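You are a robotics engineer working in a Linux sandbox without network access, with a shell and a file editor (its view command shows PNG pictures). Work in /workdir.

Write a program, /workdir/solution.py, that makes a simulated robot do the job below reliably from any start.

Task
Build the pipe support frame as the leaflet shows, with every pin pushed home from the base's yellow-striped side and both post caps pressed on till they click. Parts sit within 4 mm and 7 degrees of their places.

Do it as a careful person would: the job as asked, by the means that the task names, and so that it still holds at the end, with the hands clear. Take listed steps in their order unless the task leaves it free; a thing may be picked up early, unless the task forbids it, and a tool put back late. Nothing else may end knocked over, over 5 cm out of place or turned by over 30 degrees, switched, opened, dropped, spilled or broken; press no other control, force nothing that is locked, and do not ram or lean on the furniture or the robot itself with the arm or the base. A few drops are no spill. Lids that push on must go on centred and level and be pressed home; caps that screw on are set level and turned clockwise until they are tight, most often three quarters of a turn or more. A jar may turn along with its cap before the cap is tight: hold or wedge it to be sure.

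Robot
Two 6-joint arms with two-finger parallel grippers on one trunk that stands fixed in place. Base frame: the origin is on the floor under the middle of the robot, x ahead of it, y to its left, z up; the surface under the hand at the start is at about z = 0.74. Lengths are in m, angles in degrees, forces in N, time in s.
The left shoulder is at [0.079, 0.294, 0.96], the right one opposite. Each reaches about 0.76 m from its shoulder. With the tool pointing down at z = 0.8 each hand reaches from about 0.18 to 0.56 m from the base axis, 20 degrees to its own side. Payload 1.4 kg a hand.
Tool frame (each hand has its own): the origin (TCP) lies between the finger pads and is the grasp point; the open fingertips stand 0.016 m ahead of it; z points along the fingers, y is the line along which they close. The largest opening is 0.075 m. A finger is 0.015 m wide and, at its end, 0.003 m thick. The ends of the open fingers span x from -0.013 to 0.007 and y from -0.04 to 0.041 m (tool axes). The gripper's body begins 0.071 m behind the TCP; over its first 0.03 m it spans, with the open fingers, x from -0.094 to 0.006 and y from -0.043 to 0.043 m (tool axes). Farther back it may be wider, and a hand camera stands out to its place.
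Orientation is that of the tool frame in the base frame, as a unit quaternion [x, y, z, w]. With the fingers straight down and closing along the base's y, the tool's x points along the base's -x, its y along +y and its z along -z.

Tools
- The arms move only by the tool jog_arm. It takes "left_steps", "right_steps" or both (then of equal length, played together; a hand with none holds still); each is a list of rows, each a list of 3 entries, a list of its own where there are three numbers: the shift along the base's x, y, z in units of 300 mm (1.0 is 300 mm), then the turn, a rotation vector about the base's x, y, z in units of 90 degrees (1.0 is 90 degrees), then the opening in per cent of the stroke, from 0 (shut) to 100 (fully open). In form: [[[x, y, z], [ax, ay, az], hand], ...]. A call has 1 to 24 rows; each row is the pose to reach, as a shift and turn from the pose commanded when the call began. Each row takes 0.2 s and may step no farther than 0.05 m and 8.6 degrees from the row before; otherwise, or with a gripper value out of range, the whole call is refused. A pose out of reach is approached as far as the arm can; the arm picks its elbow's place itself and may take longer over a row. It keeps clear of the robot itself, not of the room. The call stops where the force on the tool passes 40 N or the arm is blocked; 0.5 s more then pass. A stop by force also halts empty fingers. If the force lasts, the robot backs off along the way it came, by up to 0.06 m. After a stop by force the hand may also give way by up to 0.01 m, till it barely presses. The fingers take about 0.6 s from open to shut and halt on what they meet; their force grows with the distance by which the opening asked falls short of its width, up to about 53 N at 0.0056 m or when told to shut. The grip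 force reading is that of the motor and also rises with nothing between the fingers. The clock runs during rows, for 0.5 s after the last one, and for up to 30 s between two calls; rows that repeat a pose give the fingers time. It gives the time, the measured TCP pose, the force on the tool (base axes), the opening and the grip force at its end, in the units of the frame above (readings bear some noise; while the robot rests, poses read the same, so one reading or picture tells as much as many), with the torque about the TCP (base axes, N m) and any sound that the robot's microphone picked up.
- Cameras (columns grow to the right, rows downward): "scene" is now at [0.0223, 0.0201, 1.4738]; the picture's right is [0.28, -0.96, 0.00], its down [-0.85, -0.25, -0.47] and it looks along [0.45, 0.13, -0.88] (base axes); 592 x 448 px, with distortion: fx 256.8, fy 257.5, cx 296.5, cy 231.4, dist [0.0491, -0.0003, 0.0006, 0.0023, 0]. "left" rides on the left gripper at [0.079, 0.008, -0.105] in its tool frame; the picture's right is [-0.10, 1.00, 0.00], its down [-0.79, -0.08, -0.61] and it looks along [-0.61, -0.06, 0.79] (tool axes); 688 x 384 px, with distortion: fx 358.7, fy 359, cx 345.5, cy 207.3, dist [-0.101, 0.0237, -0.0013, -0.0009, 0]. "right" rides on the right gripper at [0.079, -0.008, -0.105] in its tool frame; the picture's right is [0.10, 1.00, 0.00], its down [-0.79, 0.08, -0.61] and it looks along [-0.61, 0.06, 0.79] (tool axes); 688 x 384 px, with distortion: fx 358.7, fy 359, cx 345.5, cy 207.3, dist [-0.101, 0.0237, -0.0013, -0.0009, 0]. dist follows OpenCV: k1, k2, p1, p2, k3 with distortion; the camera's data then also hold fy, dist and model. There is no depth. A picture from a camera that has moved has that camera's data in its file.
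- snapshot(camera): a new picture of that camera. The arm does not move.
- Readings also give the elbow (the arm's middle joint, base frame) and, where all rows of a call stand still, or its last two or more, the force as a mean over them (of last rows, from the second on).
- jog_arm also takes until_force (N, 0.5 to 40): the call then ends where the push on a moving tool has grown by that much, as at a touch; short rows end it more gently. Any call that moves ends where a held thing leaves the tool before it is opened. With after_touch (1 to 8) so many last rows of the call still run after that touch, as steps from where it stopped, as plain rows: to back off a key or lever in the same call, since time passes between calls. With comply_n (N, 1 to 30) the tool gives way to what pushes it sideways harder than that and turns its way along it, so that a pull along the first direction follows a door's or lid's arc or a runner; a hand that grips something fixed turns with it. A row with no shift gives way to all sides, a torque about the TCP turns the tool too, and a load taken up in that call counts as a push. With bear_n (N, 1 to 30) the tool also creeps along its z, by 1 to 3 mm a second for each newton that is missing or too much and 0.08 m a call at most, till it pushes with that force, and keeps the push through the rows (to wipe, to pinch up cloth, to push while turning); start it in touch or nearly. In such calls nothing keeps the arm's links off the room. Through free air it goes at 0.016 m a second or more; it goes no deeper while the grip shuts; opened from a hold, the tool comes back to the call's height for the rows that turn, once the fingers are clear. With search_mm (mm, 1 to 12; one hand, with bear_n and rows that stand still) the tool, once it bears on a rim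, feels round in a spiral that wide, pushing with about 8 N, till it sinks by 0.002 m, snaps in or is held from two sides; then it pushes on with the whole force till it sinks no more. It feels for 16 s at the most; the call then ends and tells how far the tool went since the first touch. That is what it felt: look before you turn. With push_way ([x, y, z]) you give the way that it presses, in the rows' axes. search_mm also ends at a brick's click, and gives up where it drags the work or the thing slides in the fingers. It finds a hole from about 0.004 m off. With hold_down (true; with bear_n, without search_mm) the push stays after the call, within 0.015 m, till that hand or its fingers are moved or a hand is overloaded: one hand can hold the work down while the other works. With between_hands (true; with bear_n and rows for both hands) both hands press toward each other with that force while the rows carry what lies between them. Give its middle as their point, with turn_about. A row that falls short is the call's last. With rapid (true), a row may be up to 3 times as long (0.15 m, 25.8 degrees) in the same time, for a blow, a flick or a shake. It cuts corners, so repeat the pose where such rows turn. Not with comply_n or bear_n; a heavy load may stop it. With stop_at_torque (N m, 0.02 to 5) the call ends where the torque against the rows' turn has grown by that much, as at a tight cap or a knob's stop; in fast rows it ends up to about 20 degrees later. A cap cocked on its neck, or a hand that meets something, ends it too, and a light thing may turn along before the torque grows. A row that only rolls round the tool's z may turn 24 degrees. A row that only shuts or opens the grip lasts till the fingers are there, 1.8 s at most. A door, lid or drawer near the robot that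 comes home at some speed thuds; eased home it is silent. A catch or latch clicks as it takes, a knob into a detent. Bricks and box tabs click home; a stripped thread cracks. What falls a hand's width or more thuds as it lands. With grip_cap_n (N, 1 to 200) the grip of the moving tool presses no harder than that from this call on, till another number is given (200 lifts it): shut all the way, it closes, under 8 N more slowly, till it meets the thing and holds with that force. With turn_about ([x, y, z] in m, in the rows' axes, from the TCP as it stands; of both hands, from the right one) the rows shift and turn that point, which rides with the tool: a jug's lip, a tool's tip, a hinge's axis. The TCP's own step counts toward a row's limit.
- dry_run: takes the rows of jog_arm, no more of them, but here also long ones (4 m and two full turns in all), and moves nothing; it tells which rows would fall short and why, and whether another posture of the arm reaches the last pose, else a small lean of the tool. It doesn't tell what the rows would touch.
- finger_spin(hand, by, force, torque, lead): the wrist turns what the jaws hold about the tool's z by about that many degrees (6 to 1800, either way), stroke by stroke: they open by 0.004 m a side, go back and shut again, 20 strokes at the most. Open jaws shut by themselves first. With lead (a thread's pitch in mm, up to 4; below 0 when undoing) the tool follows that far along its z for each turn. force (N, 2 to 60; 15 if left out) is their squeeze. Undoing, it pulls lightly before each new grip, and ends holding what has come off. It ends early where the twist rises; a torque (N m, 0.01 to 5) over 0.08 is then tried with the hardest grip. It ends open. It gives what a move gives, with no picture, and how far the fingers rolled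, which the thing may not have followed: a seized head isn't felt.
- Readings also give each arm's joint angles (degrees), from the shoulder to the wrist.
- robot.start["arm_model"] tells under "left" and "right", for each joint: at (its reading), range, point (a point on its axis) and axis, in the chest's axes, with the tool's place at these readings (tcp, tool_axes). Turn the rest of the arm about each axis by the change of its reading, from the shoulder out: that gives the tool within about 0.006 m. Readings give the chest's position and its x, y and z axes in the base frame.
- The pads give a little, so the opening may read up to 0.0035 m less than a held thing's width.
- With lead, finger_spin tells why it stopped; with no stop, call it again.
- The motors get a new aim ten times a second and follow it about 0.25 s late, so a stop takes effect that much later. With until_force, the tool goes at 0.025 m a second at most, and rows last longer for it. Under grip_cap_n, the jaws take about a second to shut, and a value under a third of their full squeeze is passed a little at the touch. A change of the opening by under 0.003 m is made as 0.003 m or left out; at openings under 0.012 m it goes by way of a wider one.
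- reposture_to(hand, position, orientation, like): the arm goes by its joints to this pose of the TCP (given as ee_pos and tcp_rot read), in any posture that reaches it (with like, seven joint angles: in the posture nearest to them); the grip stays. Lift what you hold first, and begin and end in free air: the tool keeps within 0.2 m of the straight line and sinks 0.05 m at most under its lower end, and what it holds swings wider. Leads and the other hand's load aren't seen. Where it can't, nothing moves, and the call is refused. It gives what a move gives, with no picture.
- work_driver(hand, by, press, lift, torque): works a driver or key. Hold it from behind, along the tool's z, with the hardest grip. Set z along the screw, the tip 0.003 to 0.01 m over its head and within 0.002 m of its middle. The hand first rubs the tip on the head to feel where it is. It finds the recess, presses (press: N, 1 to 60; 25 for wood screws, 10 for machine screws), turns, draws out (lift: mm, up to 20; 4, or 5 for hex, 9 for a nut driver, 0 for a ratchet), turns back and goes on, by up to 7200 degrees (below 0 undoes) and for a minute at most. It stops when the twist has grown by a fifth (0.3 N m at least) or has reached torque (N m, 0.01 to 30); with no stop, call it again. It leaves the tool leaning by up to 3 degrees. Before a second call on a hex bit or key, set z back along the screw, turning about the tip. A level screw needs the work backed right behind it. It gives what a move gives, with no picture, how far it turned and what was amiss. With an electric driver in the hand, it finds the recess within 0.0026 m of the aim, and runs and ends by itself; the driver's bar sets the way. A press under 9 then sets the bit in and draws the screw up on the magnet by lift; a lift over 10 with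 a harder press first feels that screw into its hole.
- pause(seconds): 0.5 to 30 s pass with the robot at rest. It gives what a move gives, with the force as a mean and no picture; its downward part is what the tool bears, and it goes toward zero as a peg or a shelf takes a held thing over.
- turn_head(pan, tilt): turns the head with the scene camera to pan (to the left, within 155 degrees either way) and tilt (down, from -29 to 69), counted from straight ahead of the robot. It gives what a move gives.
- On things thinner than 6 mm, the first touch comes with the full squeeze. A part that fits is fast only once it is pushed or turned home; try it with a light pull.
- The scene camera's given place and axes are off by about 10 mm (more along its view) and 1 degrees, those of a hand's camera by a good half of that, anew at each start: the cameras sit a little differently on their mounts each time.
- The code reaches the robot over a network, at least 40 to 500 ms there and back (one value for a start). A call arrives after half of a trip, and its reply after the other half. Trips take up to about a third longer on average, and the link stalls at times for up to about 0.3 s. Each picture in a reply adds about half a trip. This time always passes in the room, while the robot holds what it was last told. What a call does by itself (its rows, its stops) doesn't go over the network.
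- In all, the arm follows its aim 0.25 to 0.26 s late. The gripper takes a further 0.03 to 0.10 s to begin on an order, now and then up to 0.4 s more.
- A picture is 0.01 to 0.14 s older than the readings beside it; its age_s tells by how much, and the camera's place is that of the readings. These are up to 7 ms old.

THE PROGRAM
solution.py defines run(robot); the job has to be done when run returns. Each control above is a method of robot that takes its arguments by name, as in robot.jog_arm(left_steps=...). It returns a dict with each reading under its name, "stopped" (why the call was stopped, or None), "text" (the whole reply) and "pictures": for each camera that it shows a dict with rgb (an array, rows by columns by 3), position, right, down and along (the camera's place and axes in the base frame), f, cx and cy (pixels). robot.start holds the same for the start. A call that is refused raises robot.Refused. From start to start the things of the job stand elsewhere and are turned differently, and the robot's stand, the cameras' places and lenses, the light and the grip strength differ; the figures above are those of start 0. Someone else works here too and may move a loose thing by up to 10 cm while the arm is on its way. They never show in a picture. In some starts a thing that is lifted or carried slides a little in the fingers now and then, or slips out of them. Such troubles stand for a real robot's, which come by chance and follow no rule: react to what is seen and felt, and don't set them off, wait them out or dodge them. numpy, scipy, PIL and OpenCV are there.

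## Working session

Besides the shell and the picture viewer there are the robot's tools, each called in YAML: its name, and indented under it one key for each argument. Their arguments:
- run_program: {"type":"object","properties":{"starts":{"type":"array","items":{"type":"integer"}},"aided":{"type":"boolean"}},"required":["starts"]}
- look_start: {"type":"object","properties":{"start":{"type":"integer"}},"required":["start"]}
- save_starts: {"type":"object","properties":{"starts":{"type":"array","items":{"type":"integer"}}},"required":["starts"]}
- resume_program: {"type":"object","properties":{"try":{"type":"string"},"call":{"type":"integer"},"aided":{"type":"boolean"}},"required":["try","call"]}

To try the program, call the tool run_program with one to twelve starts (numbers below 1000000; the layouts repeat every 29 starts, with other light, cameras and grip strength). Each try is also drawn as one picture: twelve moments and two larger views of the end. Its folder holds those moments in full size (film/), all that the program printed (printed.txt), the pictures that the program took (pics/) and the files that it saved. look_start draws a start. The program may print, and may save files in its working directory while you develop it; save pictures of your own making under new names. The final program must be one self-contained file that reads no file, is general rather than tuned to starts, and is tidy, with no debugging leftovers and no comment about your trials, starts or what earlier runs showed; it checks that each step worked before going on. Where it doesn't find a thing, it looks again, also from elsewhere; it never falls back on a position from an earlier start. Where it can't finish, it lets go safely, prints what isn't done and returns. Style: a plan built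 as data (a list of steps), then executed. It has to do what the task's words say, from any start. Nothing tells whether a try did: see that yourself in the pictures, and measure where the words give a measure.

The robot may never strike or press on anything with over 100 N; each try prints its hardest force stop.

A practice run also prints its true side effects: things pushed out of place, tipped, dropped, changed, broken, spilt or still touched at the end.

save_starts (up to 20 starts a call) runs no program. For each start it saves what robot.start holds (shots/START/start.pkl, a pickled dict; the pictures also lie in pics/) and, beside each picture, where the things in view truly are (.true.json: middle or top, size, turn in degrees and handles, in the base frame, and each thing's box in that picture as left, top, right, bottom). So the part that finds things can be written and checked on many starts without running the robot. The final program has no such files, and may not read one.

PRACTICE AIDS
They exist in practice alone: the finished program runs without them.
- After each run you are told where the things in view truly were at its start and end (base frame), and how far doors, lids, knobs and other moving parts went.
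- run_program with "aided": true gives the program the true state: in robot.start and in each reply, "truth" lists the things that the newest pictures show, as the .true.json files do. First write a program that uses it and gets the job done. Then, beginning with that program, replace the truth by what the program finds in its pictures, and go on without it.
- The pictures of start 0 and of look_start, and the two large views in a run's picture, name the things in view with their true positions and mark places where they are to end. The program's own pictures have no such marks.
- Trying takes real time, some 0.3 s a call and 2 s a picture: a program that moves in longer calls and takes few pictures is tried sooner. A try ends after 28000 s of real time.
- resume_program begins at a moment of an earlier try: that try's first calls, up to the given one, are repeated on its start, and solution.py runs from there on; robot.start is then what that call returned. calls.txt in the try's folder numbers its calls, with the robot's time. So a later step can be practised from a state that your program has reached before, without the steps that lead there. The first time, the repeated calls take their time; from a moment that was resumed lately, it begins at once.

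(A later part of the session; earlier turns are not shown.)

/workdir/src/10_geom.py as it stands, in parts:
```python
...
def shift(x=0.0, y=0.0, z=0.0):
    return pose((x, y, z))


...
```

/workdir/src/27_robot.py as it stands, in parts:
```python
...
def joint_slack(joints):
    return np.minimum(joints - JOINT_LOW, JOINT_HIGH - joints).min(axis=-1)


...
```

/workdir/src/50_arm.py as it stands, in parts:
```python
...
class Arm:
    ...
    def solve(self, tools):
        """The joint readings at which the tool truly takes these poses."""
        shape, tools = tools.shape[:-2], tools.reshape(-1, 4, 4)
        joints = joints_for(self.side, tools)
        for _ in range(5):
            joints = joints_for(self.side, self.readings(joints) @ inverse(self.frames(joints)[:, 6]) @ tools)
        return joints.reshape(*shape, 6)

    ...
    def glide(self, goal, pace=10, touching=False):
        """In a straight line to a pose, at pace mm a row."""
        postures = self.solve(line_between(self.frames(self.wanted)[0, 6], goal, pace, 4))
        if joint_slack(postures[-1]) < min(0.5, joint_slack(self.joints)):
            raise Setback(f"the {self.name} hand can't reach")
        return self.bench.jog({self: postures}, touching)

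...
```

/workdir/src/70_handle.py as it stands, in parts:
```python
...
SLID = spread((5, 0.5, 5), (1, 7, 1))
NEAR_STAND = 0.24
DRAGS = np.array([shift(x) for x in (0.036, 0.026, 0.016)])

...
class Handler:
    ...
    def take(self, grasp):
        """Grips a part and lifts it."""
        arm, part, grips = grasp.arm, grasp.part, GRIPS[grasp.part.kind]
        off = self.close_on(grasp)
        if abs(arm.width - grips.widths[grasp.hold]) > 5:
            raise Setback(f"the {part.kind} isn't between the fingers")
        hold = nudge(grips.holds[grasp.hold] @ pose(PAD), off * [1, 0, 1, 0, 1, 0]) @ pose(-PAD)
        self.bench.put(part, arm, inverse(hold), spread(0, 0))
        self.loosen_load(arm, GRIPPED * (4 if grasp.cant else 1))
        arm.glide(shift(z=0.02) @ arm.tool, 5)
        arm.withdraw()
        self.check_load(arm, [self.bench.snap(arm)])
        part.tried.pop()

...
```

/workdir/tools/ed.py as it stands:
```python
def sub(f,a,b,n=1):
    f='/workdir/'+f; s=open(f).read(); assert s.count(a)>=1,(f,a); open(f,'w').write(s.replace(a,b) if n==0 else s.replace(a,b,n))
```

run_program:
  starts: [203,206,208,218,228,231]
  aided: true

```text
start 203: the program ran to its end; ended at 1557 s after 965 calls; force stops 0; side effects: none; picture: runs/022_start203/film.png
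truly, at the start (base frame, m): frame base middle [0.395, 0.111, 0.768], turned -85.0 degrees; frame post middle [0.61, 0.325, 0.835], turned -10.0 degrees; frame pin middle [0.338, 0.432, 0.763], turned -90.0 degrees; frame pin middle [0.338, 0.38, 0.763], turned -90.0 degrees; frame pin middle [0.338, 0.328, 0.763], turned -90.0 degrees; frame crossbar middle [0.22, 0.391, 0.755], turned -92.0 degrees; pipe cradle middle [0.5, 0.008, 0.755], turned -98.0 degrees; frame post middle [0.277, 0.049, 0.835], turned -22.0 degrees; frame pin middle [0.338, -0.168, 0.763], turned -90.0 degrees; frame pin middle [0.338, -0.22, 0.763], turned -90.0 degrees; frame pin middle [0.338, -0.272, 0.763], turned -90.0 degrees; frame crossbar middle [0.192, -0.169, 0.755], turned -87.0 degrees; pipe cradle middle [0.494, -0.285, 0.755], turned 135.0 degrees; post cap middle [0.512, 0.415, 0.751], turned 144.0 degrees; post cap middle [0.291, -0.072, 0.751], turned 92.0 degrees; leaflet middle [0.689, 0.051, 0.873], turned -99.0 degrees
truly, at the end (base frame, m): frame base middle [0.395, 0.111, 0.768], turned -85.0 degrees; frame post middle [0.403, 0.011, 0.847], turned -86.0 degrees; frame pin middle [0.394, 0.011, 0.886], turned -87.0 degrees; frame pin middle [0.395, 0.01, 0.816], turned -85.0 degrees; frame pin middle [0.378, 0.21, 0.886], turned -85.0 degrees; frame crossbar middle [0.395, 0.11, 0.836], turned 95.0 degrees; pipe cradle middle [0.395, 0.111, 0.924], turned -85.0 degrees; frame post middle [0.387, 0.21, 0.847], turned 5.0 degrees; frame pin middle [0.374, 0.209, 0.782], turned -85.0 degrees; frame pin middle [0.39, 0.011, 0.782], turned -86.0 degrees; frame pin middle [0.379, 0.209, 0.816], turned -84.0 degrees; frame crossbar middle [0.395, 0.111, 0.906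], turned -85.0 degrees; pipe cradle middle [0.395, 0.11, 0.854], turned -84.0 degrees; post cap middle [0.403, 0.011, 0.945], turned 4.0 degrees; post cap middle [0.387, 0.21, 0.945], turned -85.0 degrees; lock bolt middle [0.262, 0.644, 0.772], turned -90.0 degrees
survey [-1.  8. -1.] 21 pics 
[770] cap on the left post: a cap isn't where it was
[965] The frame is built.
cpu 132 calls 965

start 206: the program ran to its end; ended at 1379 s after 1059 calls; force stops 0; side effects: none; picture: runs/022_start206/film.png
truly, at the start (base frame, m): frame base middle [0.396, -0.061, 0.768], turned -177.0 degrees; frame post middle [0.406, 0.112, 0.835], turned -54.0 degrees; frame pin middle [0.338, 0.282, 0.763], turned -90.0 degrees; frame pin middle [0.338, 0.23, 0.763], turned -90.0 degrees; frame pin middle [0.338, 0.178, 0.763], turned -90.0 degrees; frame crossbar middle [0.213, 0.237, 0.755], turned -104.0 degrees; pipe cradle middle [0.56, 0.385, 0.755], turned 43.0 degrees; frame post middle [0.497, -0.392, 0.835], turned -138.0 degrees; frame pin middle [0.338, -0.318, 0.763], turned -90.0 degrees; frame pin middle [0.338, -0.37, 0.763], turned -90.0 degrees; frame pin middle [0.338, -0.422, 0.763], turned -90.0 degrees; frame crossbar middle [0.212, -0.317, 0.755], turned -90.0 degrees; pipe cradle middle [0.632, -0.382, 0.755], turned 155.0 degrees; post cap middle [0.599, 0.209, 0.751], turned 120.0 degrees; post cap middle [0.514, -0.163, 0.751], turned 118.0 degrees; leaflet middle [0.674, -0.085, 0.873], turned -95.0 degrees
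truly, at the end (base frame, m): frame base middle [0.455, -0.106, 0.768], turned -83.0 degrees; frame post middle [0.443, -0.006, 0.847], turned -83.0 degrees; frame pin middle [0.436, -0.008, 0.886], turned -83.0 degrees; frame pin middle [0.436, -0.007, 0.816], turned -83.0 degrees; frame pin middle [0.431, -0.007, 0.782], turned -93.0 degrees; frame crossbar middle [0.455, -0.106, 0.906], turned 97.0 degrees; pipe cradle middle [0.455, -0.106, 0.924], turned -83.0 degrees; frame post middle [0.467, -0.205, 0.847], turned -83.0 degrees; frame pin middle [0.455, -0.207, 0.782], turned -75.0 degrees; frame pin middle [0.46, -0.205, 0.816], turned -82.0 degrees; frame pin middle [0.46, -0.206, 0.886], turned -84.0 degrees; frame crossbar middle [0.456, -0.106, 0.836], turned 97.0 degrees; pipe cradle middle [0.457, -0.106, 0.854], turned 96.0 degrees; post cap middle [0.467, -0.205, 0.945], turned 97.0 degrees; post cap middle [0.443, -0.006, 0.945], turned 97.0 degrees; lock bolt middle [0.262, 0.494, 0.772], turned -90.0 degrees
survey [ 6.  4. -0.] 24 pics unsure ['bar']
[1059] The frame is built.
cpu 132 calls 1059

start 208: the program ran to its end; ended at 1443 s after 1022 calls; force stops 0; side effects: none; picture: runs/022_start208/film.png
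truly, at the start (base frame, m): frame base middle [0.371, 0.042, 0.768], turned -88.0 degrees; frame post middle [0.253, -0.049, 0.835], turned 22.0 degrees; frame pin middle [0.338, 0.382, 0.763], turned -90.0 degrees; frame pin middle [0.338, 0.33, 0.763], turned -90.0 degrees; frame pin middle [0.338, 0.278, 0.763], turned -90.0 degrees; frame crossbar middle [0.212, 0.308, 0.755], turned -82.0 degrees; pipe cradle middle [0.484, 0.444, 0.755], turned -131.0 degrees; frame post middle [0.51, -0.057, 0.835], turned -84.0 degrees; frame pin middle [0.338, -0.218, 0.763], turned -90.0 degrees; frame pin middle [0.338, -0.27, 0.763], turned -90.0 degrees; frame pin middle [0.338, -0.322, 0.763], turned -90.0 degrees; frame crossbar middle [0.215, -0.23, 0.755], turned -84.0 degrees; pipe cradle middle [0.605, -0.357, 0.755], turned -59.0 degrees; post cap middle [0.576, 0.376, 0.751], turned 32.0 degrees; post cap middle [0.438, -0.297, 0.751], turned 160.0 degrees; leaflet middle [0.69, 0.105, 0.873], turned -96.0 degrees
truly, at the end (base frame, m): frame base middle [0.446, 0.063, 0.768], turned -97.0 degrees; frame post middle [0.458, 0.162, 0.847], turned 83.0 degrees; frame pin middle [0.45, 0.163, 0.886], turned -97.0 degrees; frame pin middle [0.426, -0.035, 0.886], turned -97.0 degrees; frame pin middle [0.451, 0.162, 0.816], turned -96.0 degrees; frame crossbar middle [0.446, 0.063, 0.906], turned 83.0 degrees; pipe cradle middle [0.447, 0.062, 0.854], turned -97.0 degrees; frame post middle [0.433, -0.036, 0.847], turned -7.0 degrees; frame pin middle [0.446, 0.164, 0.781], turned -90.0 degrees; frame pin middle [0.42, -0.034, 0.781], turned -89.0 degrees; frame pin middle [0.425, -0.036, 0.816], turned -96.0 degrees; frame crossbar middle [0.446, 0.062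, 0.836], turned -97.0 degrees; pipe cradle middle [0.447, 0.063, 0.924], turned 82.0 degrees; post cap middle [0.458, 0.162, 0.945], turned 83.0 degrees; post cap middle [0.433, -0.036, 0.945], turned 173.0 degrees; lock bolt middle [0.262, 0.594, 0.772], turned -90.0 degrees
survey [ 5.  2. -1.] 22 pics 
[1022] The frame is built.
cpu 127 calls 1022

start 218: the program ran to its end; ended at 1453 s after 1031 calls; force stops 0; side effects: none; picture: runs/022_start218/film.png
truly, at the start (base frame, m): frame base middle [0.379, -0.108, 0.768], turned -92.0 degrees; frame post middle [0.379, 0.313, 0.761], turned 61.0 degrees; frame pin middle [0.306, 0.282, 0.758], turned -93.0 degrees; frame pin middle [0.338, 0.23, 0.763], turned -90.0 degrees; frame pin middle [0.338, 0.178, 0.763], turned -90.0 degrees; frame crossbar middle [0.213, 0.248, 0.755], turned -79.0 degrees; pipe cradle middle [0.627, 0.232, 0.755], turned 138.0 degrees; frame post middle [0.631, -0.363, 0.835], turned 179.0 degrees; frame pin middle [0.338, -0.318, 0.763], turned -90.0 degrees; frame pin middle [0.338, -0.37, 0.763], turned -90.0 degrees; frame pin middle [0.338, -0.422, 0.763], turned -90.0 degrees; frame crossbar middle [0.229, -0.254, 0.755], turned -88.0 degrees; pipe cradle middle [0.234, -0.494, 0.755], turned -105.0 degrees; post cap middle [0.587, 0.358, 0.751], turned -99.0 degrees; post cap middle [0.481, -0.48, 0.751], turned 150.0 degrees; leaflet middle [0.672, -0.07, 0.873], turned -89.0 degrees
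truly, at the end (base frame, m): frame base middle [0.439, -0.101, 0.768], turned -82.0 degrees; frame post middle [0.453, -0.2, 0.847], turned -172.0 degrees; frame pin middle [0.444, -0.202, 0.886], turned 98.0 degrees; frame pin middle [0.417, -0.002, 0.816], turned -82.0 degrees; frame pin middle [0.412, -0.003, 0.782], turned -91.0 degrees; frame crossbar middle [0.438, -0.101, 0.906], turned -82.0 degrees; pipe cradle middle [0.44, -0.101, 0.924], turned 98.0 degrees; frame post middle [0.424, -0.002, 0.847], turned -172.0 degrees; frame pin middle [0.44, -0.202, 0.782], turned -74.0 degrees; frame pin middle [0.445, -0.201, 0.816], turned -82.0 degrees; frame pin middle [0.417, -0.002, 0.886], turned -83.0 degrees; frame crossbar middle [0.439, -0.1, 0.836], turned -82.0 degrees; pipe cradle middle [0.44, -0.1, 0.854], turned -82.0 degrees; post cap middle [0.453, -0.2, 0.945], turned 8.0 degrees; post cap middle [0.424, -0.002, 0.945], turned 8.0 degrees; lock bolt middle [0.262, 0.494, 0.772], turned -90.0 degrees
survey [-3. -2. -0.] 21 pics post d3 y-31 t89/90
[101] left post: the right hand can't reach
[1031] The frame is built.
cpu 161 calls 1031

start 228: the program ran to its end; ended at 1375 s after 996 calls; force stops 0; side effects: none; picture: runs/022_start228/film.png
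truly, at the start (base frame, m): frame base middle [0.414, -0.013, 0.768], turned -98.0 degrees; frame post middle [0.59, 0.273, 0.835], turned -175.0 degrees; frame pin middle [0.338, 0.332, 0.763], turned -90.0 degrees; frame pin middle [0.338, 0.28, 0.763], turned -90.0 degrees; frame pin middle [0.338, 0.228, 0.763], turned -90.0 degrees; frame crossbar middle [0.202, 0.285, 0.755], turned -99.0 degrees; pipe cradle middle [0.228, 0.103, 0.755], turned -54.0 degrees; frame post middle [0.303, 0.059, 0.835], turned 137.0 degrees; frame pin middle [0.338, -0.268, 0.763], turned -90.0 degrees; frame pin middle [0.338, -0.32, 0.763], turned -90.0 degrees; frame pin middle [0.338, -0.372, 0.763], turned -90.0 degrees; frame crossbar middle [0.227, -0.297, 0.755], turned 94.0 degrees; pipe cradle middle [0.423, -0.42, 0.755], turned 97.0 degrees; post cap middle [0.574, 0.334, 0.751], turned -1.0 degrees; post cap middle [0.341, -0.204, 0.751], turned -72.0 degrees; leaflet middle [0.644, -0.098, 0.873], turned -88.0 degrees
truly, at the end (base frame, m): frame base middle [0.434, -0.05, 0.768], turned -83.0 degrees; frame post middle [0.446, -0.149, 0.847], turned 97.0 degrees; frame pin middle [0.415, 0.048, 0.886], turned -83.0 degrees; frame pin middle [0.414, 0.048, 0.816], turned -82.0 degrees; frame pin middle [0.409, 0.047, 0.782], turned -91.0 degrees; frame crossbar middle [0.434, -0.05, 0.906], turned -83.0 degrees; pipe cradle middle [0.435, -0.05, 0.924], turned -83.0 degrees; frame post middle [0.422, 0.049, 0.847], turned -173.0 degrees; frame pin middle [0.434, -0.15, 0.782], turned -82.0 degrees; frame pin middle [0.439, -0.15, 0.886], turned -84.0 degrees; frame pin middle [0.438, -0.15, 0.816], turned -82.0 degrees; frame crossbar middle [0.434,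 -0.051, 0.836], turned 97.0 degrees; pipe cradle middle [0.435, -0.051, 0.854], turned 97.0 degrees; post cap middle [0.422, 0.049, 0.945], turned 7.0 degrees; post cap middle [0.446, -0.149, 0.945], turned -83.0 degrees; lock bolt middle [0.262, 0.544, 0.772], turned -90.0 degrees
survey [-4.  3. -0.] 24 pics 
[845] cap on the left post: a cap has moved
[996] The frame is built.
cpu 169 calls 996

start 231: the program ran to its end; ended at 1608 s after 1141 calls; force stops 0; side effects: none; picture: runs/022_start231/film.png
truly, at the start (base frame, m): frame base middle [0.449, -0.049, 0.768], turned -87.0 degrees; frame post middle [0.528, 0.381, 0.835], turned 81.0 degrees; frame pin middle [0.338, 0.332, 0.763], turned -90.0 degrees; frame pin middle [0.338, 0.28, 0.763], turned -90.0 degrees; frame pin middle [0.338, 0.228, 0.763], turned -90.0 degrees; frame crossbar middle [0.222, 0.147, 0.755], turned -83.0 degrees; pipe cradle middle [0.199, 0.385, 0.755], turned 143.0 degrees; frame post middle [0.344, -0.181, 0.835], turned -74.0 degrees; frame pin middle [0.338, -0.268, 0.763], turned -90.0 degrees; frame pin middle [0.338, -0.32, 0.763], turned -90.0 degrees; frame pin middle [0.338, -0.372, 0.763], turned -90.0 degrees; frame crossbar middle [0.203, -0.318, 0.755], turned -96.0 degrees; pipe cradle middle [0.328, -0.056, 0.755], turned -5.0 degrees; post cap middle [0.355, 0.456, 0.751], turned -109.0 degrees; post cap middle [0.504, -0.326, 0.751], turned -3.0 degrees; leaflet middle [0.668, 0.087, 0.873], turned -84.0 degrees
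truly, at the end (base frame, m): frame base middle [0.445, -0.05, 0.768], turned -84.0 degrees; frame post middle [0.455, -0.149, 0.847], turned 5.0 degrees; frame pin middle [0.428, 0.05, 0.816], turned -86.0 degrees; frame pin middle [0.443, -0.15, 0.782], turned -87.0 degrees; frame pin middle [0.423, 0.049, 0.782], turned -85.0 degrees; frame crossbar middle [0.445, -0.049, 0.836], turned 96.0 degrees; pipe cradle middle [0.446, -0.05, 0.924], turned -84.0 degrees; frame post middle [0.435, 0.05, 0.847], turned -84.0 degrees; frame pin middle [0.447, -0.149, 0.816], turned -87.0 degrees; frame pin middle [0.447, -0.15, 0.886], turned -83.0 degrees; frame pin middle [0.428, 0.05, 0.886], turned -87.0 degrees; frame crossbar middle [0.446, -0.05, 0.906], turned 96.0 degrees; pipe cradle middle [0.447, -0.049, 0.854], turned -85.0 degrees; post cap middle [0.455, -0.149, 0.945], turned -175.0 degrees; post cap middle [0.435, 0.05, 0.945], turned 96.0 degrees; lock bolt middle [0.262, 0.544, 0.772], turned -90.0 degrees
survey [-3. -8. -0.] 25 pics 
[1141] The frame is built.
cpu 162 calls 1141
```

```bash
cd /workdir; grep -n -A12 "drag_out" runs/022_start203/notes.txt | grep -v "   fit" | head -24 | cut -c1-170; echo; tools/n 022_start203 760 800 | head -30; echo; tools/n 022_start218 85 135 | grep -v search| head -40; grep -c "take" runs/022*/notes.txt; grep -h "set_down" runs/022_start231/notes.txt
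```

```text
432:[654] drag_out bar
433-[654] travel left [0.16, 0.5, 1.0]
434-[659] travel right [0.21, -0.207, 0.815]
438:[672]   drag_out -> True [0.213, -0.18, 0.741]
439-[672] take right bar cost 5.3 hold 21 [-40.   0.  18.] lean 40 twin 0 cant 0 way 0
440-[673] travel right [0.221, -0.256, 0.801]
443-[688]      truth-belief bar [-1. 10. -2.] tilt 3 2.3 yaw -85.0 95.7
445-[688] travel right [0.399, 0.059, 0.977]
446-[692]      truth-belief bar [ 0.  7. -2.] tilt 1 0.6 yaw -86.0 93.9
449-[694]      truth-belief bar [ 0.  8. -1.] tilt 1 0.4 yaw -86.0 94.3

[762]   probe -> short -0.8 side [ 0.4  0.7 -0. ]
[764] travel left [0.354, 0.095, 0.995]
[766]   inspect -> cradle on the upper crossbar [-1.   0.7  1. ]
[766] mount ======== cap on the left post
[766] take left cap cost 1.0 hold 12 [ 0.  0. 18.] lean 10 twin 3 cant 0 way 2
[766] travel left [0.512, 0.409, 0.814]
[770] PRINT fit the cap on the left post: a cap isn't where it was
[771] travel left [0.16, 0.5, 1.0]
[774]   review cap [0.512, 0.41, 0.74] -1 -> -2 [-0.15  1.  ]
[774]   search 774 cap new FOUND c0 [0.552, 0.468, 0.74] y45 t0 n121 sup 0.94 sur 1 col 0.83 sh 1.00 ok | [0.552, 0.472, 0.74] y15 t0 n120 sup 0.94 sur 8 col 0.83 sh 1.00
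[774] peer_at cap [0.512, 0.41, 0.74]
[774] travel left [0.39, 0.486, 0.881]
[776]   search 776 cap old none [0.836, 0.315, 0.758] y-15 t90 n148 sup 0.26 sur 4 col 0.65 sh 1.00 no | [0.842, 0.298, 0.758] y60 t90 n113 sup 0.17 sur 8 col 0.74 sh 1.0
[776]   review cap [0.512, 0.409, 0.74] -2 -> -4 [-0.12  1.  ]
[776]   search 776 cap old FOUND c1 [0.548, 0.464, 0.74] y75 t0 n150 sup 0.80 sur 3 col 0.95 sh 0.97 ok | [0.548, 0.464, 0.74] y45 t0 n151 sup 0.80 sur 1 col 0.95 sh 0.97
[776] mount ======== cap on the left post
[776] take left cap cost 1.0 hold 12 [ 0.  0. 18.] lean 10 twin 2 cant 0 way 2
[776] travel left [0.292, -0.08, 0.814]
[792]      truth-belief cap [ 0.  9. -1.] tilt 0 0.3 yaw 93.0 -87.2
[792] travel left [0.386, 0.205, 0.979]
[796]      truth-belief cap [-0.  7.  1.] tilt 1 1.2 yaw -85.0 95.5
[798]      truth-belief cap [1. 9. 1.] tilt 1 0.6 yaw -85.0 95.2
[798]   doubts_at_mouth -> [0.46]

[87]   haul -> [0.442, -0.098, 0.74] -81.6
[87] mount ======== left post
[87] take right post cost 0.5 hold 16 [  0.   0. 168.] lean 30 twin 0 cant 0 way 0
[87] travel left [0.16, 0.5, 1.0]
[89] travel right [0.609, -0.36, 0.956]
[101] PRINT fit the left post: the right hand can't reach
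[101] set_down post [0.63, -0.36, 0.74]
[101] travel right [0.626, -0.36, 0.932]
[103]      truth-belief post [-6. -2. -2.] tilt 2 1.5 yaw 179.0 -0.1
[109]   probe -> short 0.8 side [ 0.1  1.  -0. ]
[114] travel right [0.16, -0.5, 1.0]
[117] mount ======== left post
[117] take right post cost 1.2 hold 46 [  0.   0. 148.] lean 50 twin 0 cant 0 way 0
[117] travel right [0.586, -0.36, 0.923]
[132]      truth-belief post [-8. -2. -2.] tilt 2 2.1 yaw 179.0 -0.5
[132] travel right [0.422, -0.001, 0.961]
runs/022_start203/notes.txt:19
runs/022_start206/notes.txt:19
runs/022_start208/notes.txt:18
runs/022_start218/notes.txt:18
runs/022_start228/notes.txt:16
runs/022_start231/notes.txt:20
[85] set_down post [0.29, -0.18, 0.74]
[300] set_down pin [0.43, 0.32, 0.747]
[494] set_down bar [0.25, 0.1, 0.74]
[722] set_down pin [0.35, -0.44, 0.747]
[889] set_down cradle [0.25, 0.4, 0.74]
[1033] set_down cap [0.35, 0.44, 0.74]
```

View /workdir/runs/022_start218/film.png

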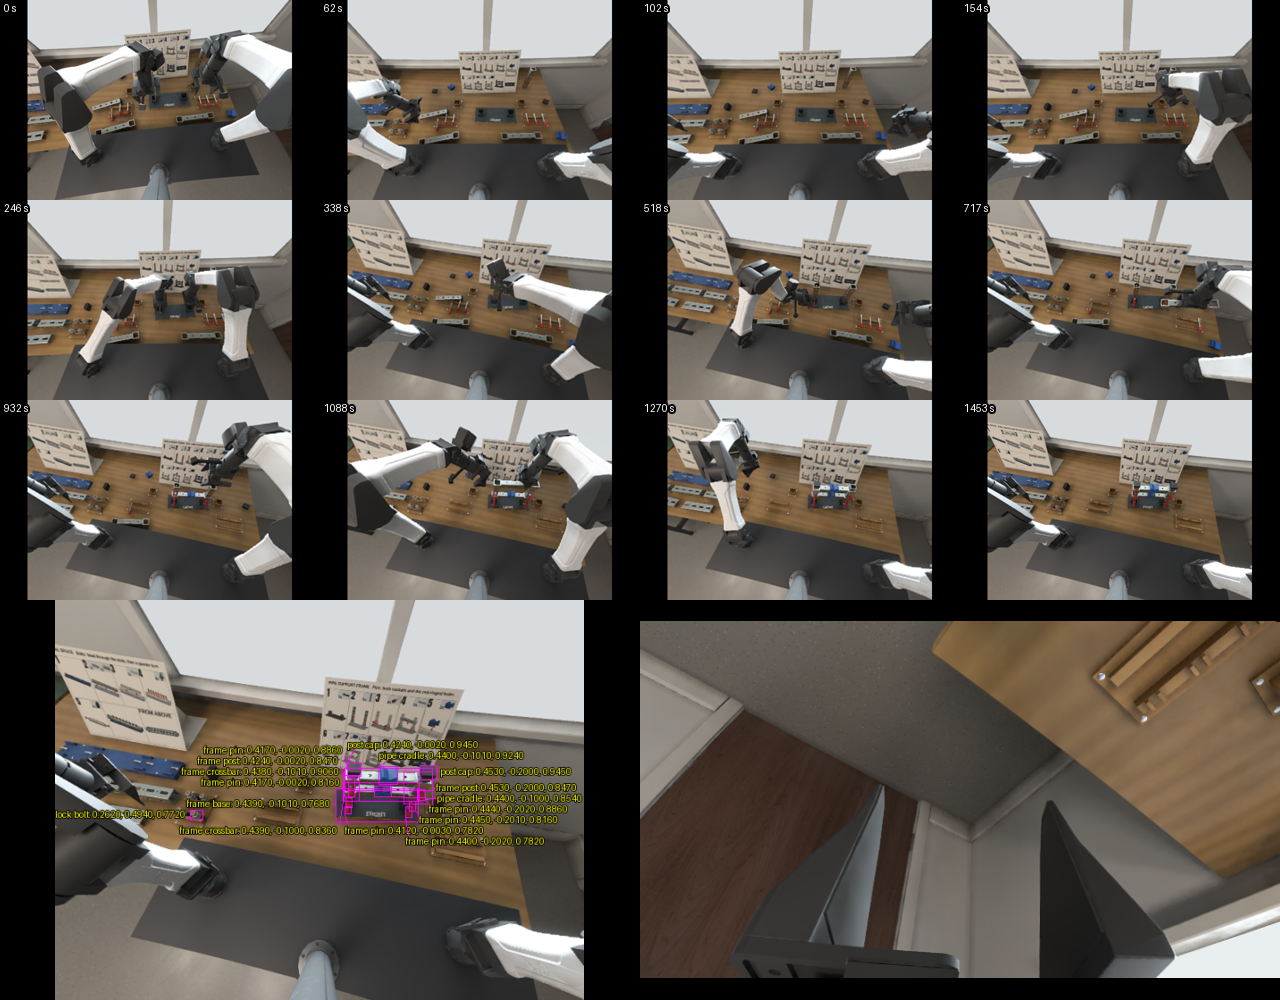

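```bash
cd /workdir; cat > /tmp/e.py <<'E'
from ed import sub
f='src/70_handle.py'
sub(f,'''        arm.glide(shift(z=0.02) @ arm.tool, 5)
''','''        for lifted in LIFTS @ arm.tool:
            if joint_slack(arm.solve(lifted)) > 1:
                arm.glide(lifted, 5)
                break
''')
sub(f,'''NEAR_STAND = 0.24
''','''LIFTS = np.array([shift(z=z) for z in (0.02, 0.012, 0.005)])
NEAR_STAND = 0.24
''')
E
tools/py /tmp/e.py; tools/dv
```

```text
(no output)
```

run_program:
  starts: [215,216,219,220,221,222,223]
  aided: true

```text
start 215: the program ran to its end; ended at 1777 s after 1071 calls; force stops 0; side effects: none; picture: runs/023_start215/film.png
truly, at the start (base frame, m): frame base middle [0.395, -0.001, 0.768], turned 102.0 degrees; frame post middle [0.431, 0.385, 0.835], turned -130.0 degrees; frame pin middle [0.338, 0.332, 0.763], turned -90.0 degrees; frame pin middle [0.338, 0.28, 0.763], turned -90.0 degrees; frame pin middle [0.338, 0.228, 0.763], turned -90.0 degrees; frame crossbar middle [0.241, 0.226, 0.755], turned -80.0 degrees; pipe cradle middle [0.52, 0.295, 0.755], turned 40.0 degrees; frame post middle [0.517, -0.005, 0.835], turned 98.0 degrees; frame pin middle [0.338, -0.268, 0.763], turned -90.0 degrees; frame pin middle [0.338, -0.32, 0.763], turned -90.0 degrees; frame pin middle [0.338, -0.372, 0.763], turned -90.0 degrees; frame crossbar middle [0.217, -0.324, 0.755], turned -86.0 degrees; pipe cradle middle [0.622, -0.215, 0.755], turned -18.0 degrees; post cap middle [0.517, 0.166, 0.751], turned 61.0 degrees; post cap middle [0.586, -0.356, 0.751], turned -52.0 degrees; leaflet middle [0.684, 0.049, 0.873], turned -95.0 degrees
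truly, at the end (base frame, m): frame base middle [0.447, -0.055, 0.768], turned -84.0 degrees; frame post middle [0.457, -0.155, 0.847], turned 96.0 degrees; frame pin middle [0.431, 0.043, 0.886], turned -84.0 degrees; frame pin middle [0.426, 0.043, 0.782], turned -92.0 degrees; frame pin middle [0.431, 0.044, 0.816], turned -84.0 degrees; frame crossbar middle [0.448, -0.056, 0.906], turned -84.0 degrees; pipe cradle middle [0.449, -0.056, 0.924], turned -85.0 degrees; frame post middle [0.438, 0.044, 0.847], turned 6.0 degrees; frame pin middle [0.45, -0.156, 0.886], turned -84.0 degrees; frame pin middle [0.45, -0.155, 0.816], turned -84.0 degrees; frame pin middle [0.445, -0.156, 0.782], turned -76.0 degrees; frame crossbar middle [0.448, -0.056, 0.836], turned 96.0 degrees; pipe cradle middle [0.449, -0.056, 0.854], turned -85.0 degrees; post cap middle [0.438, 0.044, 0.945], turned 96.0 degrees; post cap middle [0.457, -0.155, 0.945], turned -84.0 degrees; lock bolt middle [0.262, 0.544, 0.772], turned -90.0 degrees
survey [-3.  1. -0.] 24 pics 
[541] lower crossbar: a bar isn't where it was
[626] cradle on the lower crossbar: the right hand stops short
[1071] The frame is built.
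cpu 144 calls 1071

start 216: the program ran to its end; ended at 1265 s after 966 calls; force stops 0; side effects: none; picture: runs/023_start216/film.png
truly, at the start (base frame, m): frame base middle [0.44, 0.103, 0.768], turned -94.0 degrees; frame post middle [0.55, 0.198, 0.835], turned -130.0 degrees; frame pin middle [0.388, 0.432, 0.763], turned -90.0 degrees; frame pin middle [0.388, 0.38, 0.763], turned -90.0 degrees; frame pin middle [0.388, 0.328, 0.763], turned -90.0 degrees; frame crossbar middle [0.282, 0.329, 0.755], turned -85.0 degrees; pipe cradle middle [0.595, 0.472, 0.755], turned 144.0 degrees; frame post middle [0.545, -0.302, 0.835], turned -105.0 degrees; frame pin middle [0.388, -0.168, 0.763], turned -90.0 degrees; frame pin middle [0.388, -0.22, 0.763], turned -90.0 degrees; frame pin middle [0.388, -0.272, 0.763], turned -90.0 degrees; frame crossbar middle [0.269, -0.236, 0.755], turned -96.0 degrees; pipe cradle middle [0.634, -0.29, 0.755], turned 135.0 degrees; post cap middle [0.352, 0.553, 0.751], turned 169.0 degrees; post cap middle [0.529, -0.076, 0.751], turned -96.0 degrees; leaflet middle [0.713, 0.198, 0.873], turned -87.0 degrees
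truly, at the end (base frame, m): frame base middle [0.44, 0.103, 0.768], turned -94.0 degrees; frame post middle [0.447, 0.203, 0.847], turned -94.0 degrees; frame pin middle [0.44, 0.203, 0.886], turned -95.0 degrees; frame pin middle [0.425, 0.003, 0.816], turned -93.0 degrees; frame pin middle [0.439, 0.203, 0.816], turned -94.0 degrees; frame crossbar middle [0.44, 0.103, 0.836], turned -94.0 degrees; pipe cradle middle [0.44, 0.102, 0.854], turned 86.0 degrees; frame post middle [0.432, 0.003, 0.847], turned -94.0 degrees; frame pin middle [0.42, 0.004, 0.782], turned -95.0 degrees; frame pin middle [0.435, 0.204, 0.782], turned -92.0 degrees; frame pin middle [0.425, 0.003, 0.886], turned -94.0 degrees; frame crossbar middle [0.44, 0.102, 0.906], turned -94.0 degrees; pipe cradle middle [0.44, 0.102, 0.924], turned -94.0 degrees; post cap middle [0.447, 0.203, 0.945], turned -94.0 degrees; post cap middle [0.432, 0.003, 0.945], turned 176.0 degrees; lock bolt middle [0.312, 0.644, 0.772], turned -90.0 degrees
survey [ 3.  2. -0.] 24 pics FALSE holder [0.531, -0.151, 0.74]
[966] The frame is built.
cpu 157 calls 966

start 219: the program ran to its end; ended at 1660 s after 1086 calls; force stops 1, the hardest at 40 N; side effects: none; picture: runs/023_start219/film.png
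truly, at the start (base frame, m): frame base middle [0.458, -0.008, 0.768], turned 88.0 degrees; frame post middle [0.348, 0.062, 0.835], turned -59.0 degrees; frame pin middle [0.388, 0.282, 0.763], turned -90.0 degrees; frame pin middle [0.388, 0.23, 0.763], turned -90.0 degrees; frame pin middle [0.388, 0.178, 0.763], turned -90.0 degrees; frame crossbar middle [0.243, 0.246, 0.755], turned -89.0 degrees; pipe cradle middle [0.632, 0.259, 0.755], turned -107.0 degrees; frame post middle [0.627, -0.357, 0.835], turned -45.0 degrees; frame pin middle [0.388, -0.318, 0.763], turned -90.0 degrees; frame pin middle [0.388, -0.37, 0.763], turned -90.0 degrees; frame pin middle [0.388, -0.422, 0.763], turned -90.0 degrees; frame crossbar middle [0.336, -0.137, 0.755], turned 79.0 degrees; pipe cradle middle [0.586, -0.422, 0.755], turned -66.0 degrees; post cap middle [0.545, 0.332, 0.751], turned 132.0 degrees; post cap middle [0.488, -0.394, 0.751], turned -140.0 degrees; lock bolt middle [0.312, 0.494, 0.772], turned -90.0 degrees
truly, at the end (base frame, m): frame base middle [0.448, -0.096, 0.768], turned -81.0 degrees; frame post middle [0.432, 0.003, 0.847], turned 9.0 degrees; frame pin middle [0.456, -0.197, 0.886], turned -81.0 degrees; frame pin middle [0.424, 0.001, 0.886], turned -81.0 degrees; frame pin middle [0.425, 0.001, 0.816], turned -78.0 degrees; frame crossbar middle [0.448, -0.096, 0.906], turned -81.0 degrees; pipe cradle middle [0.449, -0.096, 0.924], turned 100.0 degrees; frame post middle [0.464, -0.195, 0.847], turned -81.0 degrees; frame pin middle [0.42, 0.001, 0.782], turned -79.0 degrees; frame pin middle [0.452, -0.197, 0.782], turned -72.0 degrees; frame pin middle [0.457, -0.196, 0.816], turned -83.0 degrees; frame crossbar middle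 [0.448, -0.096, 0.836], turned 99.0 degrees; pipe cradle middle [0.449, -0.097, 0.854], turned -81.0 degrees; post cap middle [0.432, 0.003, 0.945], turned 9.0 degrees; post cap middle [0.464, -0.195, 0.945], turned -171.0 degrees; lock bolt middle [0.312, 0.494, 0.772], turned -90.0 degrees
survey [ 3. -0. -0.] 23 pics pin d25 y-21 t81/90; MISS pin [0.39, -0.42, 0.76]
[151] set the base: stopped in row 3 (left hand): the force on the tool pass
[1086] The frame is built.
cpu 180 calls 1086

start 220: the program ran to its end; ended at 1419 s after 973 calls; force stops 0; side effects: none; picture: runs/023_start220/film.png
truly, at the start (base frame, m): frame base middle [0.478, 0.084, 0.768], turned -86.0 degrees; frame post middle [0.379, 0.124, 0.835], turned -180.0 degrees; frame pin middle [0.338, 0.432, 0.763], turned -90.0 degrees; frame pin middle [0.338, 0.38, 0.763], turned -90.0 degrees; frame pin middle [0.338, 0.328, 0.763], turned -90.0 degrees; frame crossbar middle [0.214, 0.409, 0.755], turned -91.0 degrees; pipe cradle middle [0.492, 0.436, 0.755], turned 40.0 degrees; frame post middle [0.589, -0.202, 0.835], turned 46.0 degrees; frame pin middle [0.338, -0.168, 0.763], turned -90.0 degrees; frame pin middle [0.338, -0.22, 0.763], turned -90.0 degrees; frame pin middle [0.338, -0.272, 0.763], turned -90.0 degrees; frame crossbar middle [0.232, -0.179, 0.755], turned -84.0 degrees; pipe cradle middle [0.228, -0.344, 0.755], turned 11.0 degrees; post cap middle [0.535, 0.517, 0.751], turned -169.0 degrees; post cap middle [0.267, 0.004, 0.751], turned -116.0 degrees; leaflet middle [0.683, 0.129, 0.873], turned -97.0 degrees
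truly, at the end (base frame, m): frame base middle [0.447, 0.104, 0.768], turned -99.0 degrees; frame post middle [0.462, 0.202, 0.847], turned -9.0 degrees; frame pin middle [0.424, 0.006, 0.886], turned -101.0 degrees; frame pin middle [0.455, 0.203, 0.886], turned -96.0 degrees; frame pin middle [0.455, 0.203, 0.816], turned -98.0 degrees; frame crossbar middle [0.447, 0.103, 0.836], turned -99.0 degrees; pipe cradle middle [0.447, 0.103, 0.854], turned -99.0 degrees; frame post middle [0.432, 0.005, 0.847], turned -9.0 degrees; frame pin middle [0.419, 0.006, 0.782], turned -91.0 degrees; frame pin middle [0.424, 0.006, 0.816], turned -99.0 degrees; frame pin middle [0.45, 0.204, 0.782], turned -92.0 degrees; frame crossbar middle [0.447, 0.103, 0.906], turned -99.0 degrees; pipe cradle middle [0.448, 0.102, 0.924], turned -99.0 degrees; post cap middle [0.462, 0.202, 0.945], turned 171.0 degrees; post cap middle [0.432, 0.005, 0.945], turned -99.0 degrees; lock bolt middle [0.262, 0.644, 0.772], turned -90.0 degrees
survey [ 0. -7. -0.] 23 pics 
[511] cradle on the lower crossbar: the cradle isn't between the fingers
[973] The frame is built.
cpu 143 calls 973

start 221: the program ran to its end; ended at 1478 s after 963 calls; force stops 0; side effects: none; picture: runs/023_start221/film.png
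truly, at the start (base frame, m): frame base middle [0.57, -0.013, 0.768], turned -92.0 degrees; frame post middle [0.701, 0.305, 0.835], turned 107.0 degrees; frame pin middle [0.438, 0.332, 0.763], turned -90.0 degrees; frame pin middle [0.438, 0.28, 0.763], turned -90.0 degrees; frame pin middle [0.438, 0.228, 0.763], turned -90.0 degrees; frame crossbar middle [0.327, 0.337, 0.755], turned 86.0 degrees; pipe cradle middle [0.415, 0.053, 0.755], turned -148.0 degrees; frame post middle [0.424, -0.146, 0.835], turned 77.0 degrees; frame pin middle [0.438, -0.268, 0.763], turned -90.0 degrees; frame pin middle [0.438, -0.32, 0.763], turned -90.0 degrees; frame pin middle [0.438, -0.372, 0.763], turned -90.0 degrees; frame crossbar middle [0.343, -0.27, 0.755], turned -94.0 degrees; pipe cradle middle [0.626, -0.346, 0.755], turned -81.0 degrees; post cap middle [0.43, 0.425, 0.751], turned -108.0 degrees; post cap middle [0.703, -0.345, 0.751], turned -6.0 degrees
truly, at the end (base frame, m): frame base middle [0.447, -0.049, 0.768], turned -82.0 degrees; frame post middle [0.461, -0.147, 0.847], turned 8.0 degrees; frame pin middle [0.421, 0.049, 0.782], turned -83.0 degrees; frame pin middle [0.426, 0.049, 0.886], turned -83.0 degrees; frame pin middle [0.454, -0.149, 0.886], turned -82.0 degrees; frame crossbar middle [0.448, -0.048, 0.906], turned -82.0 degrees; pipe cradle middle [0.448, -0.048, 0.854], turned -82.0 degrees; frame post middle [0.434, 0.051, 0.847], turned 8.0 degrees; frame pin middle [0.449, -0.149, 0.782], turned -81.0 degrees; frame pin middle [0.426, 0.049, 0.816], turned -81.0 degrees; frame pin middle [0.454, -0.148, 0.816], turned -83.0 degrees; frame crossbar middle [0.448, -0.049, 0.836], turned 98.0 degrees; pipe cradle middle [0.449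, -0.048, 0.924], turned -82.0 degrees; post cap middle [0.434, 0.051, 0.945], turned -172.0 degrees; post cap middle [0.461, -0.147, 0.945], turned 8.0 degrees; lock bolt middle [0.362, 0.544, 0.772], turned -90.0 degrees
survey [ 1.  3. -0.] 22 pics 
[754] cradle on the upper crossbar: the cradle sits badly in the fingers
[963] The frame is built.
cpu 128 calls 963

start 222: the program ran to its end; ended at 2022 s after 1504 calls; force stops 0; side effects: none; picture: runs/023_start222/film.png
truly, at the start (base frame, m): frame base middle [0.438, 0.024, 0.768], turned -89.0 degrees; frame post middle [0.533, 0.143, 0.835], turned -18.0 degrees; frame pin middle [0.388, 0.382, 0.763], turned -90.0 degrees; frame pin middle [0.388, 0.33, 0.763], turned -90.0 degrees; frame pin middle [0.388, 0.278, 0.763], turned -90.0 degrees; frame crossbar middle [0.254, 0.23, 0.755], turned -89.0 degrees; pipe cradle middle [0.324, 0.111, 0.755], turned 180.0 degrees; frame post middle [0.324, -0.104, 0.835], turned 124.0 degrees; frame pin middle [0.388, -0.218, 0.763], turned -90.0 degrees; frame pin middle [0.388, -0.27, 0.763], turned -90.0 degrees; frame pin middle [0.388, -0.322, 0.763], turned -90.0 degrees; frame crossbar middle [0.265, -0.267, 0.755], turned -79.0 degrees; pipe cradle middle [0.475, -0.351, 0.755], turned 77.0 degrees; post cap middle [0.358, 0.209, 0.751], turned -127.0 degrees; post cap middle [0.586, -0.343, 0.751], turned 14.0 degrees; leaflet middle [0.728, 0.141, 0.873], turned -88.0 degrees
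truly, at the end (base frame, m): frame base middle [0.435, 0.057, 0.768], turned -98.0 degrees; frame post middle [0.448, 0.156, 0.847], turned -8.0 degrees; frame pin middle [0.438, 0.158, 0.816], turned -98.0 degrees; frame pin middle [0.408, -0.04, 0.781], turned -99.0 degrees; frame pin middle [0.434, 0.158, 0.781], turned -100.0 degrees; frame crossbar middle [0.435, 0.058, 0.836], turned -98.0 degrees; pipe cradle middle [0.436, 0.057, 0.854], turned -98.0 degrees; frame post middle [0.421, -0.042, 0.847], turned 82.0 degrees; frame pin middle [0.414, -0.041, 0.816], turned -98.0 degrees; frame pin middle [0.438, 0.158, 0.886], turned -96.0 degrees; frame pin middle [0.411, -0.04, 0.886], turned -99.0 degrees; frame crossbar middle [0.435, 0.058, 0.906], turned 82.0 degrees; pipe cradle middle [0.436, 0.057, 0.924], turned -98.0 degrees; post cap middle [0.468, 0.228, 0.751], turned -77.0 degrees; post cap middle [0.284, 0.167, 0.751], turned 96.0 degrees; lock bolt middle [0.312, 0.594, 0.772], turned -90.0 degrees
survey [-8.  1. -0.] 21 pics 
[821] cradle on the upper crossbar: a cradle isn't where it was
[977] cap on the left post: the cap on the left post isn't to be seen
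[985] cap on the left post: the cap on the left post sits askew
[991] cap on the left post: a cap isn't where it was
[1482] cap on the left post: the cap doesn't go in
[1485] cap on the left post: the right hand stops short
[1504] Not done: cap on the left post; cap on the right post; check the pin 
cpu 259 calls 1504

start 223: the program ran to its end; ended at 1624 s after 1041 calls; force stops 0; side effects: none; picture: runs/023_start223/film.png
truly, at the start (base frame, m): frame base middle [0.371, -0.034, 0.768], turned -100.0 degrees; frame post middle [0.508, 0.334, 0.835], turned -128.0 degrees; frame pin middle [0.338, 0.332, 0.763], turned -90.0 degrees; frame pin middle [0.338, 0.28, 0.763], turned -90.0 degrees; frame pin middle [0.338, 0.228, 0.763], turned -90.0 degrees; frame crossbar middle [0.244, 0.217, 0.755], turned -94.0 degrees; pipe cradle middle [0.429, 0.167, 0.755], turned -123.0 degrees; frame post middle [0.222, -0.142, 0.835], turned 23.0 degrees; frame pin middle [0.338, -0.268, 0.763], turned -90.0 degrees; frame pin middle [0.338, -0.32, 0.763], turned -90.0 degrees; frame pin middle [0.338, -0.372, 0.763], turned -90.0 degrees; frame crossbar middle [0.219, -0.315, 0.755], turned -93.0 degrees; pipe cradle middle [0.514, -0.151, 0.755], turned -62.0 degrees; post cap middle [0.492, 0.079, 0.751], turned 9.0 degrees; post cap middle [0.323, -0.455, 0.751], turned 129.0 degrees; leaflet middle [0.667, 0.004, 0.873], turned -87.0 degrees
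truly, at the end (base frame, m): frame base middle [0.447, -0.049, 0.768], turned -83.0 degrees; frame post middle [0.46, -0.149, 0.847], turned 97.0 degrees; frame pin middle [0.427, 0.048, 0.886], turned -83.0 degrees; frame pin middle [0.427, 0.049, 0.816], turned -84.0 degrees; frame pin middle [0.422, 0.049, 0.782], turned -91.0 degrees; frame crossbar middle [0.447, -0.049, 0.906], turned -83.0 degrees; pipe cradle middle [0.448, -0.05, 0.854], turned 97.0 degrees; frame post middle [0.434, 0.049, 0.847], turned 97.0 degrees; frame pin middle [0.447, -0.151, 0.782], turned -74.0 degrees; frame pin middle [0.452, -0.15, 0.816], turned -82.0 degrees; frame pin middle [0.452, -0.15, 0.886], turned -83.0 degrees; frame crossbar middle [0.448, -0.05, 0.836], turned 97.0 degrees; pipe cradle middle [0.448, -0.049, 0.924], turned 97.0 degrees; post cap middle [0.434, 0.049, 0.945], turned 7.0 degrees; post cap middle [0.46, -0.149, 0.945], turned -173.0 degrees; lock bolt middle [0.262, 0.544, 0.772], turned -90.0 degrees
survey [ 6. -6. -1.] 35 pics 
[732] upper crossbar: a bar isn't where it was
[1041] The frame is built.
cpu 263 calls 1041
```

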